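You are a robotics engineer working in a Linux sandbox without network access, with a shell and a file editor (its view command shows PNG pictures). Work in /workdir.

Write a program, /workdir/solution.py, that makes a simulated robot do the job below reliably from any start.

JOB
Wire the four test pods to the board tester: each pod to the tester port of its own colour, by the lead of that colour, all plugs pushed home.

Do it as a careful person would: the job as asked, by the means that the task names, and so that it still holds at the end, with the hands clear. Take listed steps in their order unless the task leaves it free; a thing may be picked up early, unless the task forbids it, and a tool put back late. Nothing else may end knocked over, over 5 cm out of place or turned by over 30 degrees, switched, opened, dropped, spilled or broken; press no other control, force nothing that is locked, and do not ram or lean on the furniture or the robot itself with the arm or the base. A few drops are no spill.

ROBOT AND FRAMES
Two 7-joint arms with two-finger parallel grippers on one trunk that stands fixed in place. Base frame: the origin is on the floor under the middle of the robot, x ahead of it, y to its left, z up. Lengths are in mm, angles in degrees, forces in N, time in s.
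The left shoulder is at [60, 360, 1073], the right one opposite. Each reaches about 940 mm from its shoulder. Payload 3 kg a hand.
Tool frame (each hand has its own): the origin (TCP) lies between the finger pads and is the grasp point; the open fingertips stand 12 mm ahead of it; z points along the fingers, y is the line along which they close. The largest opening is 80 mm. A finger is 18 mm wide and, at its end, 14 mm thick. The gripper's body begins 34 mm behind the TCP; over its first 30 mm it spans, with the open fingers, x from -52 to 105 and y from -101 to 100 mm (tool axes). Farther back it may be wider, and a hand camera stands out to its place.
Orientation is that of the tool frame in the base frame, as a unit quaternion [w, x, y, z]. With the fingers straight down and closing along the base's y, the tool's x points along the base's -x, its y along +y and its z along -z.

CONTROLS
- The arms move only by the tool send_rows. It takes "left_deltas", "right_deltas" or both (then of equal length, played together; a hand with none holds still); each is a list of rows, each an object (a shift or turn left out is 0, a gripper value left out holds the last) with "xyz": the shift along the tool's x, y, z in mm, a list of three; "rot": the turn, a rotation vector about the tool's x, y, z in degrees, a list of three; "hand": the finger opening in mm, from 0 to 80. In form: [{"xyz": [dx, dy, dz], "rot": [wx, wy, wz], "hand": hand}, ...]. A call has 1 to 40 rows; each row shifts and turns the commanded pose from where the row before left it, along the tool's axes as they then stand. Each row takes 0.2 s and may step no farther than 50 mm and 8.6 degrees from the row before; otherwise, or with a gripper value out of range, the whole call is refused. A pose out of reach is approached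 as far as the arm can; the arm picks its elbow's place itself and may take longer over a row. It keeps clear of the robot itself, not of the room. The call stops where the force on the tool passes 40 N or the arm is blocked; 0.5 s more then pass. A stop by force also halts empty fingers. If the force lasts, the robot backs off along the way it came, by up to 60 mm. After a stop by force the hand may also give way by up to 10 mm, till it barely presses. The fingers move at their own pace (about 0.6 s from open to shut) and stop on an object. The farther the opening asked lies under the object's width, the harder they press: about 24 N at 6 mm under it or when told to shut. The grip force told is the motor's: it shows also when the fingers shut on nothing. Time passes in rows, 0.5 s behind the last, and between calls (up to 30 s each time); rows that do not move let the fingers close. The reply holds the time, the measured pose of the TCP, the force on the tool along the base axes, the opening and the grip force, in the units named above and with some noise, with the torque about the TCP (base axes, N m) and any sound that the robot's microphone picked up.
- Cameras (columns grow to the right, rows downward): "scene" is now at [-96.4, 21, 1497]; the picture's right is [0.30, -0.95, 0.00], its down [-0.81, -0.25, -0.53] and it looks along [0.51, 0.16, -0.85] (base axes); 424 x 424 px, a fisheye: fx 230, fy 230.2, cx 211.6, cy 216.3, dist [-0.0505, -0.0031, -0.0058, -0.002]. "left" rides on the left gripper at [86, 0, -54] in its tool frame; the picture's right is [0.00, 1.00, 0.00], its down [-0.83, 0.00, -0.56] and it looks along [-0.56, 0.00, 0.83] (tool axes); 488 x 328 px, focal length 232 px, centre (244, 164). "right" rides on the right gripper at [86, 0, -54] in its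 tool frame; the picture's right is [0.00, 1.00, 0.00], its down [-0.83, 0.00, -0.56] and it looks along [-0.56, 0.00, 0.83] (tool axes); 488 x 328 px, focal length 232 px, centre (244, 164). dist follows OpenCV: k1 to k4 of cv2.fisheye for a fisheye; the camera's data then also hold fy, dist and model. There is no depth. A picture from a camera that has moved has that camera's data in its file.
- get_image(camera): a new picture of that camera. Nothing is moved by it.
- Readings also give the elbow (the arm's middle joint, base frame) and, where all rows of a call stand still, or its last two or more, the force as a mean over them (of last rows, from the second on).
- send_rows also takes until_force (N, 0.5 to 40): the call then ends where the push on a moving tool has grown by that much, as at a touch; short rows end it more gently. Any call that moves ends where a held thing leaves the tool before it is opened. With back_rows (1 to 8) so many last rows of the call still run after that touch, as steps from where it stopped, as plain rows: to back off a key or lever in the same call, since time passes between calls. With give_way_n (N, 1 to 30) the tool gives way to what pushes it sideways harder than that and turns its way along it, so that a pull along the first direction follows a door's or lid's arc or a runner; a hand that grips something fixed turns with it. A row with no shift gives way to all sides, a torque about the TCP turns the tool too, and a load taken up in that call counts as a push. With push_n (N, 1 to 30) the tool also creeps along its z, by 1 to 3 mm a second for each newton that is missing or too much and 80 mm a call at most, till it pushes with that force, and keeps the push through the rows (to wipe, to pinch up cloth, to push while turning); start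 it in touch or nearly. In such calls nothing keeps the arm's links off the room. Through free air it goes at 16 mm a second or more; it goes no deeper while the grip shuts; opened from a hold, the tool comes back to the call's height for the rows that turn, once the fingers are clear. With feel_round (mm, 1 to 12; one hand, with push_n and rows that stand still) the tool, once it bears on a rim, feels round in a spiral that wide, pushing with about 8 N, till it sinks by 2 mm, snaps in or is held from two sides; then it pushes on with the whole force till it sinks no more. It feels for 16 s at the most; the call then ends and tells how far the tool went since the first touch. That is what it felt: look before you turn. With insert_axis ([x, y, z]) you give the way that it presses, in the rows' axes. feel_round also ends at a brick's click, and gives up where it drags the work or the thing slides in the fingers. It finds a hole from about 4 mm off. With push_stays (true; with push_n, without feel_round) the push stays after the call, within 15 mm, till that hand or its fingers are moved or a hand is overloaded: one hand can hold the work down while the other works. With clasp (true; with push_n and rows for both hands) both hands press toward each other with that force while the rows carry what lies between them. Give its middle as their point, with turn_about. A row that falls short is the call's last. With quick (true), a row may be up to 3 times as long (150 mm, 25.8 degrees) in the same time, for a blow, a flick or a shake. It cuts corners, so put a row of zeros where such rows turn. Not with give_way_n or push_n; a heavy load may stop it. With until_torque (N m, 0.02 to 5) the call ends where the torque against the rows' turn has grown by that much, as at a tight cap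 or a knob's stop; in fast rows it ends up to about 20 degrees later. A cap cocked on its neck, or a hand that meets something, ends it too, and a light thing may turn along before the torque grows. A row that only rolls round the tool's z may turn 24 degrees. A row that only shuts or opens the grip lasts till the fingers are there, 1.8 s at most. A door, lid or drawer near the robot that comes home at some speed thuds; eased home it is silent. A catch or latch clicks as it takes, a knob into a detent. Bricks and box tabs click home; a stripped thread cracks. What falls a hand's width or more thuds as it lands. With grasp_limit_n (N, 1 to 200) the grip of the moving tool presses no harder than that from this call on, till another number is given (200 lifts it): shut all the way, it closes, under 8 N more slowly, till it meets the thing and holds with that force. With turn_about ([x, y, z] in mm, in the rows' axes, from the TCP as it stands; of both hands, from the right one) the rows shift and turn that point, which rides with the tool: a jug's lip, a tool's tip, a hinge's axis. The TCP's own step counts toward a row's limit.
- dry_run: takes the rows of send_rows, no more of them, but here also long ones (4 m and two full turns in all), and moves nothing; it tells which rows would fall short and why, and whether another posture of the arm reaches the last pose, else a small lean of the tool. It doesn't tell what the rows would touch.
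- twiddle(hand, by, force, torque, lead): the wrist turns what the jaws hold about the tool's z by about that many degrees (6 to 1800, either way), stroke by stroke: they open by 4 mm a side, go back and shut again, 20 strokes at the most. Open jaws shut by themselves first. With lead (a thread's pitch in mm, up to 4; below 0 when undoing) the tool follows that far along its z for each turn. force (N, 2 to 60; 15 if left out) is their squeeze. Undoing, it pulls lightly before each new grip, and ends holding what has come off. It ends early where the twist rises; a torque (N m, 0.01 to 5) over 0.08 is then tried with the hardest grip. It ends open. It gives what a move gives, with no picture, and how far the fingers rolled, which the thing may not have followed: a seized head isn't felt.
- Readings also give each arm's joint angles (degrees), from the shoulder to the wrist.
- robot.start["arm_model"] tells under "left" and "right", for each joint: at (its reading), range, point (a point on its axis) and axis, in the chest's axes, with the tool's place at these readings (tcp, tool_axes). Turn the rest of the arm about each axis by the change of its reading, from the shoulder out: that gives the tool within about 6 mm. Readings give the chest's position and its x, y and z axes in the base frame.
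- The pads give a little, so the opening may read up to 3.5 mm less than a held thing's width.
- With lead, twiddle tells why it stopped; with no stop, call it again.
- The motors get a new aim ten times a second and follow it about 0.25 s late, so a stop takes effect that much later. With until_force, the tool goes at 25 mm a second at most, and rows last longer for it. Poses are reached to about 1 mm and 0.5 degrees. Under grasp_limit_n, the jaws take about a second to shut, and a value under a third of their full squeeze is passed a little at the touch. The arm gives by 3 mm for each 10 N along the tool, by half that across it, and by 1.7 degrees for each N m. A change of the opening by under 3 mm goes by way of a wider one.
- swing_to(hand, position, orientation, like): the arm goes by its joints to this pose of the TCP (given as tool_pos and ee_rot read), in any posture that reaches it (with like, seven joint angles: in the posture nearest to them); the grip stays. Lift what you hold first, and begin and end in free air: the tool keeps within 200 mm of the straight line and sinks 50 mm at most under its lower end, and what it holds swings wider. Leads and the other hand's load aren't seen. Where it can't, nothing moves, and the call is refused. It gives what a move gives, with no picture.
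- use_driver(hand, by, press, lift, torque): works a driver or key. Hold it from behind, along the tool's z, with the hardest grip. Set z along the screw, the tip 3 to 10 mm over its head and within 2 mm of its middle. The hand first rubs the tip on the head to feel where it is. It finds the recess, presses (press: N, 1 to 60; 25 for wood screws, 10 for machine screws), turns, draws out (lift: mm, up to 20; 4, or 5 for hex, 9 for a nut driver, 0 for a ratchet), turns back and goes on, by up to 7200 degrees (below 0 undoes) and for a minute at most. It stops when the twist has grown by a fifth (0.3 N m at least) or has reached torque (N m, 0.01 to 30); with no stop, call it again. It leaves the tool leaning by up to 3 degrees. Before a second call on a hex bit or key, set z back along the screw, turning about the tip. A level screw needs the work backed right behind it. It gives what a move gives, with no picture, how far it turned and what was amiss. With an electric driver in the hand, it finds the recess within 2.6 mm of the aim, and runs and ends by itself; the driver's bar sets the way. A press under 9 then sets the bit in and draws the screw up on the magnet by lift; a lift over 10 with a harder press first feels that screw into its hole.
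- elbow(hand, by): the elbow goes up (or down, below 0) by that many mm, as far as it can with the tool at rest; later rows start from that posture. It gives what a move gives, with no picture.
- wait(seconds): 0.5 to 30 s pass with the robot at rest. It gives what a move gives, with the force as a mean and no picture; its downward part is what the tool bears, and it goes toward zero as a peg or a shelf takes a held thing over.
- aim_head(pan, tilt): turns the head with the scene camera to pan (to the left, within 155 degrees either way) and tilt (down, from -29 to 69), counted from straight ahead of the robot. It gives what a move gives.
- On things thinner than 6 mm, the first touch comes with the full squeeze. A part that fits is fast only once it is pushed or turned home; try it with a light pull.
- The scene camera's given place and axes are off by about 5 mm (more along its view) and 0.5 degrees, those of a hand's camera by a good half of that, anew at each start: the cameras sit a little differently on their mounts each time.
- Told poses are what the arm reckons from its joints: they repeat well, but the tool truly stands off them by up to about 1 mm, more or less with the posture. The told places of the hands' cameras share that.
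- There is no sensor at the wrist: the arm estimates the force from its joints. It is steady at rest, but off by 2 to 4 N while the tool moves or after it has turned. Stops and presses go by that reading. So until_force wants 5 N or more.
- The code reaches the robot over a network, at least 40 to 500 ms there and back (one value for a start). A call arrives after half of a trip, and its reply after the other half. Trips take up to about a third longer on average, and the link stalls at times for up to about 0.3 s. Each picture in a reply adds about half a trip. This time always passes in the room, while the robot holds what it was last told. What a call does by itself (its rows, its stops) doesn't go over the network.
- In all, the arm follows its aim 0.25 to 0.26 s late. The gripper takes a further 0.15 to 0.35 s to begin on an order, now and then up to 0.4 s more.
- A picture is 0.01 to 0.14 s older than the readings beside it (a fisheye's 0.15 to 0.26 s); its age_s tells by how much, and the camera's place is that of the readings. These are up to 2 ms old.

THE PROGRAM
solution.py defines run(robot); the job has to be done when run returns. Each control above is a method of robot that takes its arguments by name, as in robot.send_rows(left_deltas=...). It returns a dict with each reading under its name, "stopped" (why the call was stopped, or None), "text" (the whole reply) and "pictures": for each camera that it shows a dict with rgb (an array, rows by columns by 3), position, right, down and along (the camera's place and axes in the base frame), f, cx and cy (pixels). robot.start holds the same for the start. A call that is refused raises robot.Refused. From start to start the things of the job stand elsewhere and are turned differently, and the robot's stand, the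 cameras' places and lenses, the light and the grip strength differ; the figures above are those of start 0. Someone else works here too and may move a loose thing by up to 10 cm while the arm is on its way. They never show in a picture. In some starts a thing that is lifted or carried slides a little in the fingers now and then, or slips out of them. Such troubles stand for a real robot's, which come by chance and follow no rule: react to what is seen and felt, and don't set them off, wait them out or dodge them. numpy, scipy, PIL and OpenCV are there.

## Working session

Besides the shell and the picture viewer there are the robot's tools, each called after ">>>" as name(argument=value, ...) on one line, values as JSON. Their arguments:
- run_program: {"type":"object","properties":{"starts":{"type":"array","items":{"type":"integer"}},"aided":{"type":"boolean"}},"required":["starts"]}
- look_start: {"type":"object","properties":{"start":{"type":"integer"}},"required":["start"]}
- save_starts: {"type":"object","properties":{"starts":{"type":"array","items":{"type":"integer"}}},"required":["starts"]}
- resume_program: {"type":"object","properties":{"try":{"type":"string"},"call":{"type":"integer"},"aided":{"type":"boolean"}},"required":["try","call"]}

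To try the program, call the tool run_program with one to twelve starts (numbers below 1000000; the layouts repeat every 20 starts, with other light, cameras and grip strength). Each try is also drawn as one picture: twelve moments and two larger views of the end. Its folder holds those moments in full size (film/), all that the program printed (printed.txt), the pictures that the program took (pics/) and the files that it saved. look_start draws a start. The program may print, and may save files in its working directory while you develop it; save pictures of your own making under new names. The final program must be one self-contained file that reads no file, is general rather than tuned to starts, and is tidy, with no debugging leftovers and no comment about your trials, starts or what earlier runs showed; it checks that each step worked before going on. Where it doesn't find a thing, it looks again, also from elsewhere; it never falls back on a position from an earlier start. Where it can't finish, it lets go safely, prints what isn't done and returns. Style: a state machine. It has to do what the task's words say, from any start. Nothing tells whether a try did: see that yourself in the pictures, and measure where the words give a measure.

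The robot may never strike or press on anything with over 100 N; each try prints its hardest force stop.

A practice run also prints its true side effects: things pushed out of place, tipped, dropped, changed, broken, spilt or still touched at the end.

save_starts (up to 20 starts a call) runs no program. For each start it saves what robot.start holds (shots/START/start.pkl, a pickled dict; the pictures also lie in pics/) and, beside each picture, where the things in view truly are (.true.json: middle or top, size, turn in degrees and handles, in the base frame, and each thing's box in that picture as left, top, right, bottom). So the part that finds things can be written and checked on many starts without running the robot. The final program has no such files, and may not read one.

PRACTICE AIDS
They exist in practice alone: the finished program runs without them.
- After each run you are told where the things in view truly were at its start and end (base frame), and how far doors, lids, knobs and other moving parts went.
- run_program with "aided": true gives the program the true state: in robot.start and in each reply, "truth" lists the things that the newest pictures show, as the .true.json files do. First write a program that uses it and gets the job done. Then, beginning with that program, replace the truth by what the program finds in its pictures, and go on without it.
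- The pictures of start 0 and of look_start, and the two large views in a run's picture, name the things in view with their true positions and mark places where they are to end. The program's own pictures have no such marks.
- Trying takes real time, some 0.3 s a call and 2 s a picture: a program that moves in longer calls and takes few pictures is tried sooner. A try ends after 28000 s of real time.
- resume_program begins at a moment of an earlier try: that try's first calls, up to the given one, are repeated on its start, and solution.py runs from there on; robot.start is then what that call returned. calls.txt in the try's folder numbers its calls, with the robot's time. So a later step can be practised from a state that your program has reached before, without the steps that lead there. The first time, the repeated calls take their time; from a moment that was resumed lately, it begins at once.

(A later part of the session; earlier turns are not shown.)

View /workdir/v/a.png

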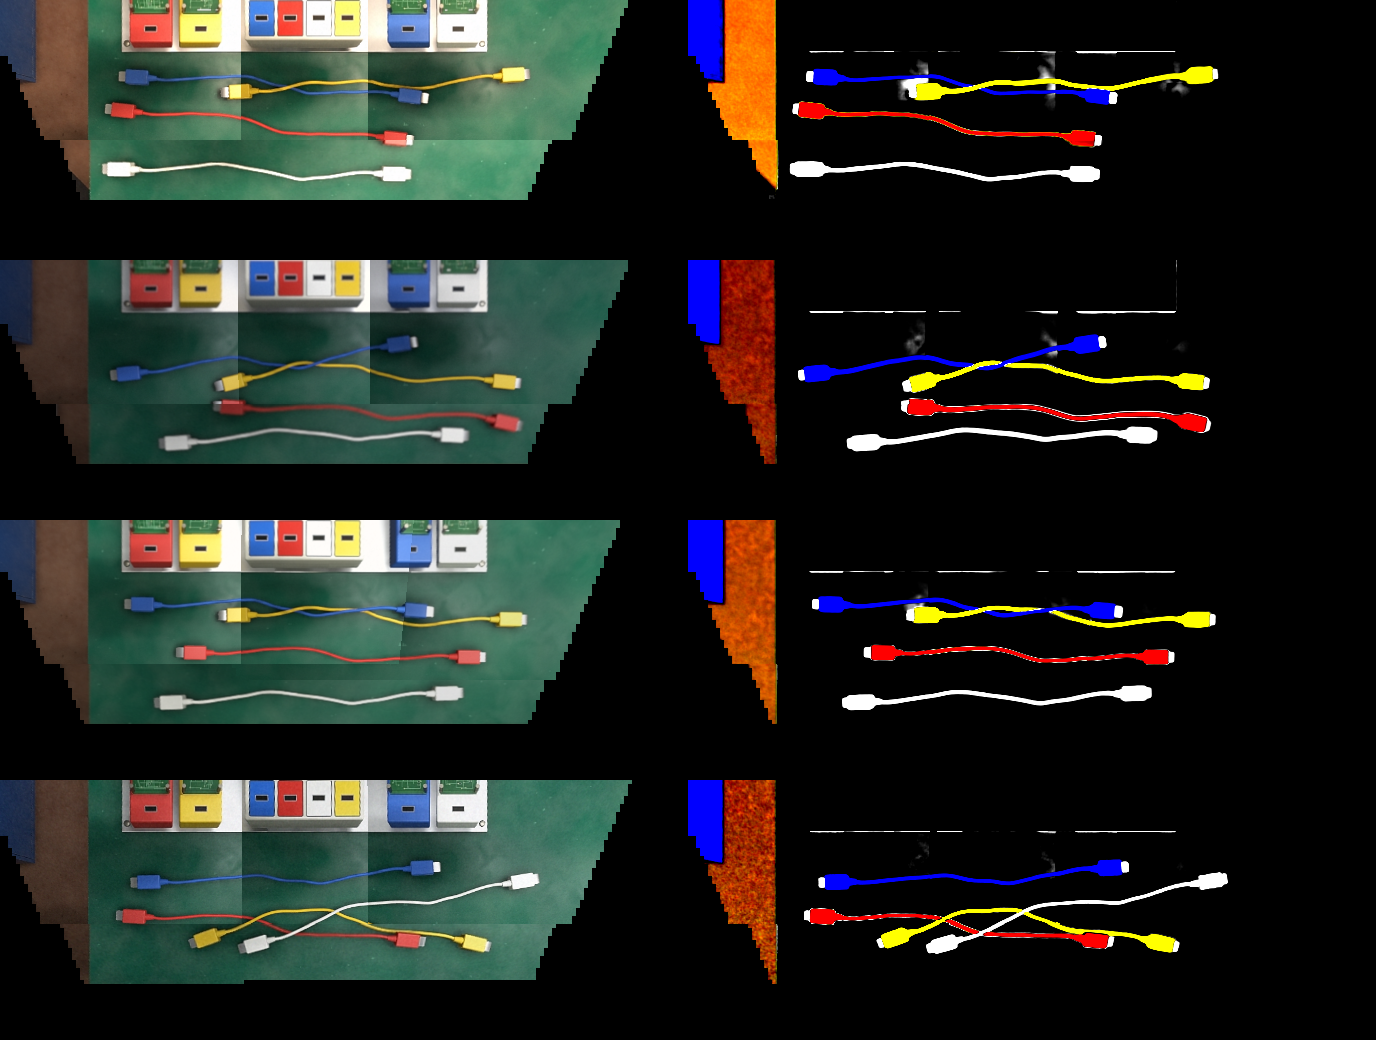

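```bash
cd /workdir && ls && cat src/a_geom.py src/b_rig.py
```

```text
base_x.py
cal.pkl
crop.py
dev.py
exp_head.py
mont.py
pics
runs
shots
show.sh
solution.py
src
start0
t_plug.py
t_rig.py
t_rig2.py
tlib.py
v
"""Wires four test pods to a board tester with the leads of their colours.

The right hand does the work. It finds the sockets and calibrates its camera on
them, takes each plug off the bench with the fingers leaning, turns it upright
and pushes it home. Lengths are in mm, angles in degrees, forces in N.
"""
import itertools
from dataclasses import dataclass, field

import cv2
import numpy as np
from scipy import ndimage, sparse
from scipy.optimize import least_squares
from scipy.sparse import csgraph
from scipy.spatial import cKDTree
from scipy.spatial.transform import Rotation

UP = np.array([0.0, 0.0, 1.0])
COLOURS = ("red", "yellow", "blue", "white")


# ---------------------------------------------------------------- geometry

def unit(v):
    v = np.asarray(v, float)
    return v / (np.linalg.norm(v, axis=-1, keepdims=True) + 1e-12)


def level(v):
    """The horizontal direction of a vector."""
    return unit([v[0], v[1], 0.0])


def at_height(p, z):
    return np.array([p[0], p[1], z], float)


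def turn(axis, degrees):
    return Rotation.from_rotvec(unit(axis) * np.radians(degrees)).as_matrix()


def angle_between(a, b):
    return np.degrees(np.arccos(np.clip(unit(a) @ unit(b), -1.0, 1.0)))


@dataclass
class Pose:
    """A frame: its origin p and its axes, the columns of R."""
    p: np.ndarray
    R: np.ndarray

    def __matmul__(self, other):
        return Pose(self.p + self.R @ other.p, self.R @ other.R)

    def inverse(self):
        return Pose(-self.R.T @ self.p, self.R.T)

    def to_world(self, points):
        return np.asarray(points, float) @ self.R.T + self.p

    def to_local(self, points):
        return (np.asarray(points, float) - self.p) @ self.R

    def shifted(self, by):
        return Pose(self.p + by, self.R)

    def gap(self, other):
        """The distance and the angle to another pose."""
        angle = Rotation.from_matrix(self.R.T @ other.R).magnitude()
        return float(np.linalg.norm(self.p - other.p)), float(np.degrees(angle))

    def toward(self, other, share):
        spin = Rotation.from_matrix(self.R.T @ other.R).as_rotvec()
        return Pose(self.p + (other.p - self.p) * share,
                    self.R @ Rotation.from_rotvec(spin * share).as_matrix())


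def small_move(x):
    """The pose given by a shift (mm) and a rotation vector (degrees)."""
    return Pose(np.array(x[:3], float), Rotation.from_rotvec(np.radians(x[3:6])).as_matrix())


def leaning(heading, lean, roll=0.0):
    """Tool axes with the camera's side toward `heading`. The fingers point down,
    leaning toward `heading` by `lean`; `roll` turns all that about `heading`."""
    s, c = np.sin(np.radians(lean)), np.cos(np.radians(lean))
    x, z = heading * c + UP * s, heading * s - UP * c
    return turn(heading, roll) @ np.stack([x, np.cross(z, x), z], axis=1)


class View:
    """A picture of the hand's camera, with that camera's told place."""

    def __init__(self, picture):
        self.rgb = np.asarray(picture["rgb"], np.float32)
        self.f = float(picture["f"])
        self.middle = np.array([picture["cx"], picture["cy"]], float) - 0.5
        axes = np.stack([picture["right"], picture["down"], picture["along"]], axis=1)
        self.told = Pose(np.array(picture["position"], float), Rotation.from_matrix(axes).as_matrix())
        self.camera = self.told
        self.tool = None
        self.opening = 80.0

    def correct(self, mount):
        self.camera = self.told @ mount

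    def project(self, points):
        q = self.camera.to_local(points)
        return self.middle + self.f * q[..., :2] / np.maximum(q[..., 2:], 1e-3)

    def rays(self, pixels):
        q = (np.asarray(pixels, float) - self.middle) / self.f
        return np.concatenate([q, np.ones_like(q[..., :1])], axis=-1) @ self.camera.R.T

    def on_plane(self, pixels, z):
        rays = self.rays(pixels)
        return self.camera.p + rays * ((z - self.camera.p[2]) / rays[..., 2:])

    def holds(self, pixels, border=2):
        rows, columns = self.rgb.shape[:2]
        x, y = pixels[..., 0], pixels[..., 1]
        return (x > border) & (x < columns - 1 - border) & (y > border) & (y < rows - 1 - border)


def sample(image, pixels):
    """Image values at a two-dimensional array of pixel positions."""
    pixels = np.clip(pixels, -1e4, 1e4).astype(np.float32)
    return cv2.remap(image, pixels[..., 0], pixels[..., 1], cv2.INTER_LINEAR)


# ---------------------------------------------------------------- the rig

# Sockets in the rig's frame: x along the row, y away from the robot, z up from the bench.
SOCKETS = np.array([[x, 0.0, 22.0] if abs(x) > 100 else [x, 9.0, 28.0]
                    for x in (-190.0, -132.0, -48.0, -16.0, 16.0, 48.0, 132.0, 190.0)])
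SLOT = (12.8, 5.4)


def dark_spots(view):
    """Small dark spots that are bright all round: what sockets look like from afar."""
    value = cv2.GaussianBlur(view.rgb.max(axis=2), (0, 0), 0.7)
    closed = cv2.morphologyEx(value, cv2.MORPH_CLOSE, cv2.getStructuringElement(cv2.MORPH_ELLIPSE, (9, 9)))
    depth = cv2.GaussianBlur((closed - value) / (closed + 30.0), (0, 0), 1.0)
    rows, columns = np.nonzero((depth == ndimage.maximum_filter(depth, 7)) & (depth > 0.1))
    spots = np.stack([columns, rows], axis=1).astype(float)
    if len(spots) == 0:
        return spots
    angles = np.linspace(0, 2 * np.pi, 16, endpoint=False)
    ring = sample(value, spots[:, None] + 6.5 * np.stack([np.cos(angles), np.sin(angles)], axis=1))
    rise = (np.quantile(ring, 0.1, axis=1) - value[rows, columns]) / (np.median(ring, axis=1) + 30.0)
    best = np.argsort(-rise)[:30]
    return spots[best[rise[best] > 0.1]]


def find_rig(view):
    """The rig's frame from the pattern of its sockets in one picture, or None."""
    spots = dark_spots(view)
    rays = view.rays(spots) if len(spots) else np.zeros((0, 3))
    spots, rays = spots[rays[:, 2] < -0.3], rays[rays[:, 2] < -0.3]
    if len(spots) < 6:
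        return None
    slopes = rays / -rays[:, 2:]
    tree = cKDTree(spots)
    best = (0.0, None, None)
    for (i, j), (a, b) in itertools.product(itertools.product((0, 1), (6, 7)),
                                            itertools.permutations(range(len(spots)), 2)):
        drop = (SOCKETS[j, 0] - SOCKETS[i, 0]) / np.linalg.norm(slopes[b] - slopes[a])
        along = unit(slopes[b] - slopes[a])
        axes = np.stack([along, np.cross(UP, along), UP], axis=1)
        rig = Pose(view.camera.p + drop * slopes[a] - axes @ SOCKETS[i], axes)
        if not 200 < drop < 800 or rig.p[:2] @ axes[:2, 1] < 0:
            continue
        miss, nearest = tree.query(view.project(rig.to_world(SOCKETS)))
        score = np.clip(1 - (miss / 3.0) ** 2, 0, 1).sum()
        if score > best[0]:
            best = (score, rig, (miss < 3.0, spots[nearest]))
    score, rig, match = best
    if score < 5.0:
        return None
    found, pixels = match

    def moved(x):
        return rig @ small_move([*x[:3], 0, 0, x[3]])

    fit = least_squares(lambda x: (view.project(moved(x).to_world(SOCKETS)) - pixels)[found].ravel(), np.zeros(4))
    return moved(fit.x)


def find_slot(view, guess, axes, reach):
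    """The pixel of the middle of the slot that lies within `reach` of `guess`, or None."""
    step, half = 0.25, np.array([10.0, 6.5])
    sight = unit(view.camera.p - guess)
    blur = 0.8 * np.linalg.norm(view.camera.p - guess) / view.f
    if sight[2] < 0.25:
        return None
    xs, ys = (np.arange(-h - reach, h + reach + step / 2, step) for h in half)
    pixels = view.project(guess + xs[None, :, None] * axes[:, 0] + ys[:, None, None] * axes[:, 1])
    if not view.holds(pixels).all():
        return None
    patch = sample(view.rgb.max(axis=2), pixels)
    tx, ty = (np.arange(-h, h + step / 2, step) for h in half)
    slot = (abs(tx)[None, :] < SLOT[0] / 2) & (abs(ty)[:, None] < SLOT[1] / 2)
    template = cv2.GaussianBlur(1 - slot.astype(np.float32), (0, 0), blur / step)
    match = cv2.matchTemplate(patch, template, cv2.TM_CCOEFF_NORMED)
    row, column = np.unravel_index(match.argmax(), match.shape)
    if match[row, column] < 0.8 or not (0 < row < match.shape[0] - 1 and 0 < column < match.shape[1] - 1):
        return None

    def peak(a, b, c):
        return 0.5 * (a - c) / min(a - 2 * b + c, -1e-9)

    dx = (column + peak(*match[row, column - 1:column + 2])) * step - reach
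    dy = (row + peak(*match[row - 1:row + 2, column])) * step - reach
    return view.project(guess + dx * axes[:, 0] + dy * axes[:, 1])


def calibrate(views, rig):
    """Fits the rig's frame and the error of the camera's mount to the slots in all views.
    Returns the frame, the mount and how often each socket was seen."""
    x = np.zeros(10)

    def unpack(x):
        return rig @ small_move([*x[:3], 0, 0, x[3]]), small_move(x[4:])

    def misses(x):
        frame, mount = unpack(x)
        places, out = frame.to_world(SOCKETS), [x[4:7] / 10.0, x[7:] / 1.0]
        for view, indices, pixels in seen:
            view.correct(mount)
            out.append((view.project(places[indices]) - pixels).ravel())
        return np.concatenate(out)

    for reach in (11.0, 4.0):
        frame, mount = unpack(x)
        seen, counts = [], np.zeros(len(SOCKETS), int)
        for view in views:
            view.correct(mount)
            slots = [find_slot(view, place, frame.R, reach) for place in frame.to_world(SOCKETS)]
            indices = [i for i, slot in enumerate(slots) if slot is not None]
            if indices:
                seen.append((view, indices, np.array([slots[i] for i in indices])))
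                counts[indices] += 1
        x = least_squares(misses, x, loss="soft_l1", f_scale=0.5).x
    spread = float(np.median(abs(misses(x))))
    frame, mount = unpack(x)
    for view in views:
        view.correct(mount)
    return frame, mount, counts, spread
```

```bash
cd /workdir && cat src/c_plug.py src/d_bench.py; cat tlib.py t_plug.py
```

```text
# ---------------------------------------------------------------- shapes

@dataclass
class Box:
    pose: Pose
    half: np.ndarray

    @staticmethod
    def between(frame, low, high):
        low, high = np.array(low, float), np.array(high, float)
        return Box(frame @ Pose((low + high) / 2, np.eye(3)), abs(high - low) / 2)

    def distance(self, points):
        """The distance of points from the box, below 0 inside it."""
        q = abs(self.pose.to_local(points)) - self.half
        return np.linalg.norm(np.maximum(q, 0), axis=-1) + np.minimum(q.max(axis=-1), 0)

    def hides(self, eye, points):
        """Whether the box stands between the eye and each point."""
        start = self.pose.to_local(eye)
        way = self.pose.to_local(points) - start + 1e-9
        a, b = (-self.half - start) / way, (self.half - start) / way
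        enter, leave = np.minimum(a, b).max(axis=-1), np.maximum(a, b).min(axis=-1)
        return (enter < leave) & (enter < 1) & (leave > 0)

    def skin(self, step):
        """Points on the surface."""
        grids = [np.linspace(-h, h, int(np.ceil(2 * h / step)) + 1) for h in self.half]
        q = np.stack(np.meshgrid(*grids), axis=-1).reshape(-1, 3)
        return self.pose.to_world(q[(abs(q) >= self.half - 1e-6).any(axis=1)])


ORIGIN = Pose(np.zeros(3), np.eye(3))

# A plug's frame lies in the middle of its body: x toward the tip, y across its width.
BODY = np.array([14.0, 8.5, 5.5])
ROUNDING = 1.2
TIP = Box.between(ORIGIN, (14.0, -6.0, -2.25), (23.0, 6.0, 2.25))
TIP_END = np.array([23.0, 0.0, 0.0])
TAIL_END = np.array([-24.0, 0.0, 0.0])
SLEEVE_RADII = (3.9, 2.8)


def finger_boxes(tool, opening):
    """The fingers as a camera sees them."""
    boxes = []
    for side in (-1, 1):
        inner = opening / 2 + 0.8
        for near, far, reach, z0, z1 in ((0, 15, 10.5, -10.5, 10.5), (5, 21, 12, -20, -9), (9, 27, 13, -40, -20)):
            boxes.append(Box.between(tool, (-reach, side * (inner + near), z0), (reach, side * (inner + far), z1)))
    return boxes


def visible(view, points):
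    free = view.holds(view.project(points)) & (view.camera.to_local(points)[..., 2] > 10)
    for box in finger_boxes(view.tool, view.opening):
        free &= ~box.hides(view.camera.p, points)
    return free


# ---------------------------------------------------------------- colours

def ramp(x, low, high):
    return np.clip((x - low) / (high - low), 0.0, 1.0)


def likeness(rgb, colour):
    """From 0 to 1, how well white-balanced pixels fit a colour, whatever their brightness."""
    r, g, b = np.moveaxis(np.log(rgb + 8.0), -1, 0)
    if colour == "red":
        return ramp(r - np.maximum(g, b), 0.15, 0.45) * ramp(g - b, 0.45, 0.25)
    if colour == "yellow":
        return ramp(np.minimum(r, g) - b, 0.15, 0.4) * ramp(r - g, -0.2, -0.08) * ramp(r - g, 0.55, 0.35)
    if colour == "blue":
        return ramp(b - g, 0.03, 0.25) * ramp(b - r, 0.15, 0.4)
    return ramp(g - r, 0.3, 0.14) * ramp(r - g, 0.25, 0.12) * ramp(abs(b - (r + g) / 2), 0.32, 0.18)


def surround(view, place, axes):
    """The colour of the patch round a socket."""
    offsets = np.array([[x, y, 0.0] for x in (-10, -5, 0, 5, 10) for y in (-9, 9)]) @ axes.T
    if not visible(view, place + offsets).all() or unit(view.camera.p - place)[2] < 0.5:
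        return None
    return np.median(sample(view.rgb, view.project(place + offsets)[None])[0], axis=0)


def read_colours(views, rig):
    """The colour of each socket, and the gains that make the white ones neutral."""
    patches = []
    for place in rig.to_world(SOCKETS):
        seen = [c for c in (surround(view, place, rig.R) for view in views) if c is not None]
        if not seen:
            return None, None
        seen.sort(key=lambda c: c.min())
        patches.append(np.median(seen[:max(1, len(seen) // 2)], axis=0))
    patches = np.array(patches)
    white = patches[np.argsort(patches.max(axis=1) / (patches.min(axis=1) + 8))[:2]].mean(axis=0)
    gains = (white.mean() / white).astype(np.float32)
    names = [max(COLOURS, key=lambda colour: likeness(patch * gains, colour)) for patch in patches]
    on_tester = abs(SOCKETS[:, 0]) < 100
    for group in (on_tester, ~on_tester):
        if sorted(np.array(names)[group]) != sorted(COLOURS):
            return None, None
    return names, gains


# ---------------------------------------------------------------- a plug's pose

def box_edges(half, rounding, eye):
    """Points on the edges of a rounded box that face the eye (in the box's frame).
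    Yields them with the edge's direction, the outward direction and whether it is outline."""
    for axis in range(3):
        i, j = (axis + 1) % 3, (axis + 2) % 3
        length = half[axis] - rounding - 0.8
        for si, sj in itertools.product((-1, 1), repeat=2):
            facing = (si * eye[i] > half[i] - rounding, sj * eye[j] > half[j] - rounding)
            if not any(facing):
                continue
            points = np.zeros((max(2, int(length)), 3))
            points[:, axis] = np.linspace(-length, length, len(points))
            points[:, i], points[:, j] = si * (half[i] - rounding), sj * (half[j] - rounding)
            along, out = np.eye(3)[axis], unit(si * np.eye(3)[i] + sj * np.eye(3)[j])
            if not all(facing):
                side = unit(np.cross(along, eye - points[0]))
                out = side * np.sign(side @ out)
            yield points + rounding * out, along, out, not all(facing)


def plug_edges(eye):
    """The edge points of a plug that an eye (in the plug's frame) sees: places, directions,
    outward directions and kinds (0: coloured outline, 1: fold in the body, 2: metal tip)."""
    body, core = Box(ORIGIN, BODY + 0.3), Box.between(ORIGIN, (-24, -4.2, -4.2), (-14.5, 4.2, 4.2))
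    blade = Box(TIP.pose, TIP.half + [-0.4, 0.8, 0.8])
    parts = []
    for points, along, out, outline in box_edges(BODY, ROUNDING, eye):
        beyond = points + 60 * unit(points - eye)
        keep = ~core.hides(eye, beyond) & ~blade.hides(eye, points)
        parts.append((points[keep], along, out, 0 if outline else 1))
    for points, along, out, outline in box_edges(TIP.half, 0.3, eye - TIP.pose.p):
        points = points + TIP.pose.p
        if outline:
            parts.append((points[~body.hides(eye, points) & (points[:, 0] > 15)], along, out, 2))
    for sign in (-1, 1):
        out = sign * unit(np.cross([1.0, 0, 0], eye))
        share = np.linspace(0.2, 0.9, 4)[:, None]
        points = [-BODY[0], 0, 0] + share * [-10.0, 0, 0] + out * (SLEEVE_RADII[0] + share * np.diff(SLEEVE_RADII))
        parts.append((points[~body.hides(eye, points + 60 * unit(points - eye))], np.array([1.0, 0, 0]), out, 0))
    counts = [len(part[0]) for part in parts]
    return (np.concatenate([part[0] for part in parts]),
            *(np.repeat([part[k] for part in parts], counts, axis=0) for k in (1, 2, 3)))


EDGE_STEPS = np.arange(-12.0, 12.01, 0.25)


def edge_evidence(view, plug, colour):
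    """For the plug's edge points in one view: how strongly an edge shows at each step along
    their normals, and how a small move of the plug shifts them along these normals."""
    points, along, out, kinds = plug_edges(plug.to_local(view.camera.p))
    keep = visible(view, plug.to_world(points))
    if keep.sum() < 8:
        return None
    points, along, out, kinds = points[keep], along[keep], out[keep], kinds[keep]
    pixels = view.project(plug.to_world(points))
    tangent = view.project(plug.to_world(points + along)) - pixels
    normal = unit(tangent[:, ::-1] * [1, -1])
    normal *= np.where(((view.project(plug.to_world(points + out)) - pixels) * normal).sum(1) < 0, -1, 1)[:, None]
    line = pixels[:, None] + EDGE_STEPS[None, :, None] * normal[:, None]
    rgb = np.mean([sample(view.rgb, line + k * tangent[:, None]) for k in (-0.7, 0, 0.7)], axis=0)
    rgb = ndimage.gaussian_filter1d(rgb, 2.0, axis=1)
    strength = np.linalg.norm(np.gradient(rgb, axis=1), axis=2) * 4
    own = likeness(rgb, colour)
    inside, outside = (ndimage.shift(own, (0, k), order=0, mode="nearest") for k in (7, -7))
    gate = np.where(kinds[:, None] == 0, (0.1 + 0.9 * inside) * (1 - 0.75 * outside),
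                    np.where(kinds[:, None] == 1, 0.5 * inside * outside, 0.6))
    scale = 0.08 * (np.median(rgb[kinds == 0, len(EDGE_STEPS) // 2 - 8].max(axis=1)) if (kinds == 0).any() else 100) + 2
    peaks = strength >= ndimage.maximum_filter1d(strength, 3, axis=1)
    evidence = np.where(peaks, gate * strength ** 2 / (strength ** 2 + scale ** 2), 0.0)
    slopes = np.stack([((view.project((plug @ small_move(0.1 * step)).to_world(points)) - pixels) * normal).sum(1) / 0.1
                       for step in np.eye(6)], axis=1)
    return evidence, slopes, kinds, view.f / np.linalg.norm(plug.p - view.camera.p)


def fit_plug(views, guess, colour, slack, reach=3.0):
    """Draws the plug's model onto the edges in the views, starting within `reach` of them.
    `slack` tells how far it may stray from the guess: along, then about its own axes.
    Returns the pose and the share of its outline that was found."""
    plug, found = guess, 0.0
    for width in (reach, reach * 0.7, reach * 0.5, reach * 0.35, 0.6, 0.4, 0.3):
        offset = guess.inverse() @ plug
        strayed = np.concatenate([offset.p, np.degrees(Rotation.from_matrix(offset.R).as_rotvec())])
        rows, aims, outline = [np.diag(1 / np.array(slack, float))], [-strayed / slack], []
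        for view in views:
            result = edge_evidence(view, plug, colour)
            if result is None:
                continue
            evidence, slopes, kinds, pixels_per_mm = result
            sigma = max(width * pixels_per_mm, 0.7)
            weights = evidence * np.exp(-0.5 * (EDGE_STEPS / sigma) ** 2)
            total = weights.sum(axis=1)
            trust = np.sqrt(np.minimum(total, 1.0)) / (1.5 * sigma)
            rows.append(slopes * trust[:, None])
            aims.append(weights @ EDGE_STEPS / (total + 1e-9) * trust)
            outline.append(np.minimum(total / np.where(kinds == 2, 0.6, 1.0), 1.0)[kinds != 1])
        if not outline:
            return guess, 0.0
        plug = plug @ small_move(np.linalg.lstsq(np.vstack(rows), np.concatenate(aims), rcond=None)[0])
        found = float(np.concatenate(outline).mean())
    return plug, found


def lying(place, heading, on_edge=False):
    """The pose of a plug that lies on the bench at `place`, flat or on its narrow side."""
    axes = np.stack([heading, np.cross(UP, heading), UP], axis=1)
    return Pose(place + UP * BODY[1 if on_edge else 2], axes @ turn([1, 0, 0], 90 if on_edge else 0))


# ---------------------------------------------------------------- the bench from above

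class Plan:
    """The bench round the rig as seen from above, put together from several views."""
    STEP = 1.25
    X, Y = np.arange(-380.0, 480.0, STEP), np.arange(-280.0, 120.0, STEP)

    def __init__(self, views, rig, height):
        local = np.stack([*np.meshgrid(self.X, self.Y), np.full((len(self.Y), len(self.X)), height)], axis=-1)
        self.points = rig.to_world(local)
        self.on_rig = (abs(local[..., 0]) < PLATE[0] + 3) & (local[..., 1] > PLATE[1] - 1)
        self.rgb = np.zeros(local.shape, np.float32)
        nearest = np.full(local.shape[:2], np.inf)
        for view in views:
            distance = np.linalg.norm(self.points - view.camera.p, axis=-1)
            coarse = visible(view, self.points[::4, ::4]).astype(np.uint8)
            free = cv2.resize(cv2.erode(coarse, np.ones((3, 3))), distance.shape[::-1], interpolation=cv2.INTER_NEAREST) > 0
            better = free & (distance < nearest)
            self.rgb[better] = sample(view.rgb, view.project(self.points))[better]
            nearest[better] = distance[better]
        self.seen = np.isfinite(nearest)
        self.maps = {colour: self.colour_map(colour) for colour in COLOURS}

    def colour_map(self, colour):
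        rgb = cv2.GaussianBlur(self.rgb, (0, 0), 0.6)
        score = likeness(rgb, colour)
        if colour == "white":
            red = np.where(self.seen, rgb[..., 0], 255)
            ground = cv2.morphologyEx(red, cv2.MORPH_OPEN, np.ones((27, 27), np.uint8))
            score = score * ramp((red + 8) / (ground + 8), 1.2, 1.6)
        return score * (self.seen & ~self.on_rig)

    def cell(self, point):
        return np.unravel_index(np.linalg.norm(self.points[..., :2] - point[:2], axis=-1).argmin(), self.seen.shape)

    def lumps(self, colour):
        """Places and directions of patches of a colour that are about as big as a plug."""
        mask = (self.maps[colour] > 0.45).astype(np.uint8)
        disc = cv2.getStructuringElement(cv2.MORPH_ELLIPSE, (7, 7))
        labels, count = ndimage.label(cv2.morphologyEx(mask, cv2.MORPH_OPEN, disc))
        for label in range(1, count + 1):
            points = self.points[labels == label]
            if 150 < len(points) * self.STEP ** 2 < 1500:
                middle = points.mean(axis=0)
                yield middle, level(np.linalg.svd(points - middle, full_matrices=False)[2][0])

    def trace(self, colour, start, end):
        """The cells along a lead's cable between two points."""
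        cost = (1.0 + 30.0 * (1 - self.maps[colour]) ** 2).ravel()
        index = np.arange(cost.size).reshape(self.seen.shape)
        pairs = [(index[:, :-1], index[:, 1:], 1.0), (index[:-1], index[1:], 1.0),
                 (index[:-1, :-1], index[1:, 1:], 1.41), (index[:-1, 1:], index[1:, :-1], 1.41)]
        a, b = (np.concatenate([pair[k].ravel() for pair in pairs]) for k in (0, 1))
        length = np.concatenate([np.full(pair[0].size, pair[2]) for pair in pairs])
        graph = sparse.csr_matrix((length * (cost[a] + cost[b]), (a, b)), shape=(cost.size, cost.size))
        before = csgraph.dijkstra(graph, directed=False, indices=index[self.cell(start)], return_predecessors=True)[1]
        path = [index[self.cell(end)]]
        while before[path[-1]] >= 0:
            path.append(before[path[-1]])
        return np.unravel_index(path, self.seen.shape)


PLATE = (226.0, -19.0)
ON_BENCH = (8.0, 8.0, 1.5, 6.0, 5.0, 25.0)


def colour_share(views, plug, colour):
    """How much of the plug's body and sleeve shows the colour."""
    inner = [[x, y, 0.0] for x in (-10, -3, 3, 10) for y in (-3, 3)] + [[x, 0.0, 0.0] for x in (-17, -19, -21, -23)]
    points, shares = plug.to_world(inner), []
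    for view in views:
        keep = visible(view, points)
        if keep.any():
            shares.append(likeness(sample(view.rgb, view.project(points[keep])[None])[0], colour))
    return float(np.concatenate(shares).mean()) if shares else 0.0


def best_plug(views, place, direction, colour, bench):
    """The plug that best explains a coloured patch, and how well it does."""
    best = (None, 0.0)
    for heading, on_edge in itertools.product((direction, -direction), (False, True)):
        guess = lying(at_height(place, bench), heading, on_edge)
        plug, found = fit_plug(views, guess, colour, ON_BENCH)
        score = found * colour_share(views, plug, colour) * (0.92 if on_edge else 1.0)
        if score > best[1]:
            best = (plug, score)
    return best


def find_plugs(views, plan, colour, bench, wanted):
    """The loose plugs of one colour, at most as many as wanted."""
    found = []
    for place, direction in plan.lumps(colour):
        near = sorted((view for view in views if visible(view, place)), key=lambda view: np.linalg.norm(view.camera.p - place))
        plug, score = best_plug(near[:3], place, direction, colour, bench)
        if score > 0.0:
            found.append((score, plug))
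    found.sort(key=lambda item: -item[0])
    return found
import time,sys
from dev import *
exec(''.join(open(f).read() for f in sorted(glob.glob('/workdir/src/[a-d]_*.py'))))
cal=pickle.load(open('/workdir/cal.pkl','rb'))
AL=unit([-.5627,0,.8266]); CAMT=Pose(np.array([86,0,-54.]),np.stack([[0,1,0],np.cross(AL,[0,1,0]),AL],1))
def views(s):
    ps,t=dataset(s); vs=[View(p) for p in ps]
    for v in vs: v.correct(Pose(*cal[s][2:])); v.tool=v.told@CAMT.inverse()
    rig=Pose(*cal[s][:2]); names,g=read_colours(vs,rig)
    for v in vs: v.rgb*=g
    T={}
    for tt in t['truth']:
        for q in tt:
            if 'plug' in q['name']: T[(q['name'].split()[0],tuple(q['centre']))]=q
    return vs,rig,names,g,T
def ypr(P):
    x=P.R[:,0]; return np.degrees([np.arctan2(x[1],x[0]),np.arcsin(x[2]),np.arctan2(P.R[2,1],P.R[2,2])]).round(0)
from tlib import *
E=[];ims=[]
for s in range(20):
    vs,rig,names,g,T=views(s); t0=time.time()
    use=[vs[k] for k in (2,3,4,5)]
    plan=Plan(use,rig,7.0); msg=''; sc=[]
    for c in COLOURS:
        f=find_plugs(use,plan,c,rig.p[2],2); tr=[(np.array(k[1]),q) for k,q in T.items() if k[0]==c]
        if len(f)<2: msg+=f' {c} only {len(f)}'
        for i,(score,P) in enumerate(f):
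            C,q=min(tr,key=lambda a:np.linalg.norm(a[0]-P.p)); e=P.to_world([-.5,0,0])-C
            if i>=2 or np.linalg.norm(e)>6: msg+=f' [{c} #{i} {score:.2f} at {rig.to_local(P.p).round()}]'; continue
            o=max(tr,key=lambda a:np.linalg.norm(a[0]-P.p))[0]; a=ypr(P); sc.append(score)
            dy=(a[0]-q['yaw']-90+90)%180-90; E.append([*(e@P.R),dy,abs(a[1])-abs(q['tilt']-90)])
            if P.R[:,0]@(C-o)<0 or abs(a[2])>6 or abs(dy)>3 or abs(E[-1][4])>3 or np.linalg.norm(e)>2.2: msg+=f' <{c} {score:.2f} e{(e@P.R).round(1)} ypr{a} true {q["tilt"]} dy{dy} flip={P.R[:,0]@(C-o)<0}>'
    print(s,''.join(n[0] for n in names),g.round(2),'min %.2f'%min(sc),'%.1fs'%(time.time()-t0),msg)
    if s in (0,3,5,12,15,9): ims.append(np.hstack([plan.rgb.clip(0,255),255*np.stack([plan.maps['red']+plan.maps['yellow']+plan.maps['white'],plan.maps['yellow']+plan.maps['white'],plan.maps['blue']+plan.maps['white']],-1).clip(0,1)])[::-1][60:].astype(np.uint8))
print(np.mean(E,0).round(2),np.std(E,0).round(2))
save('v/a.png',np.vstack(ims[:4]))
```

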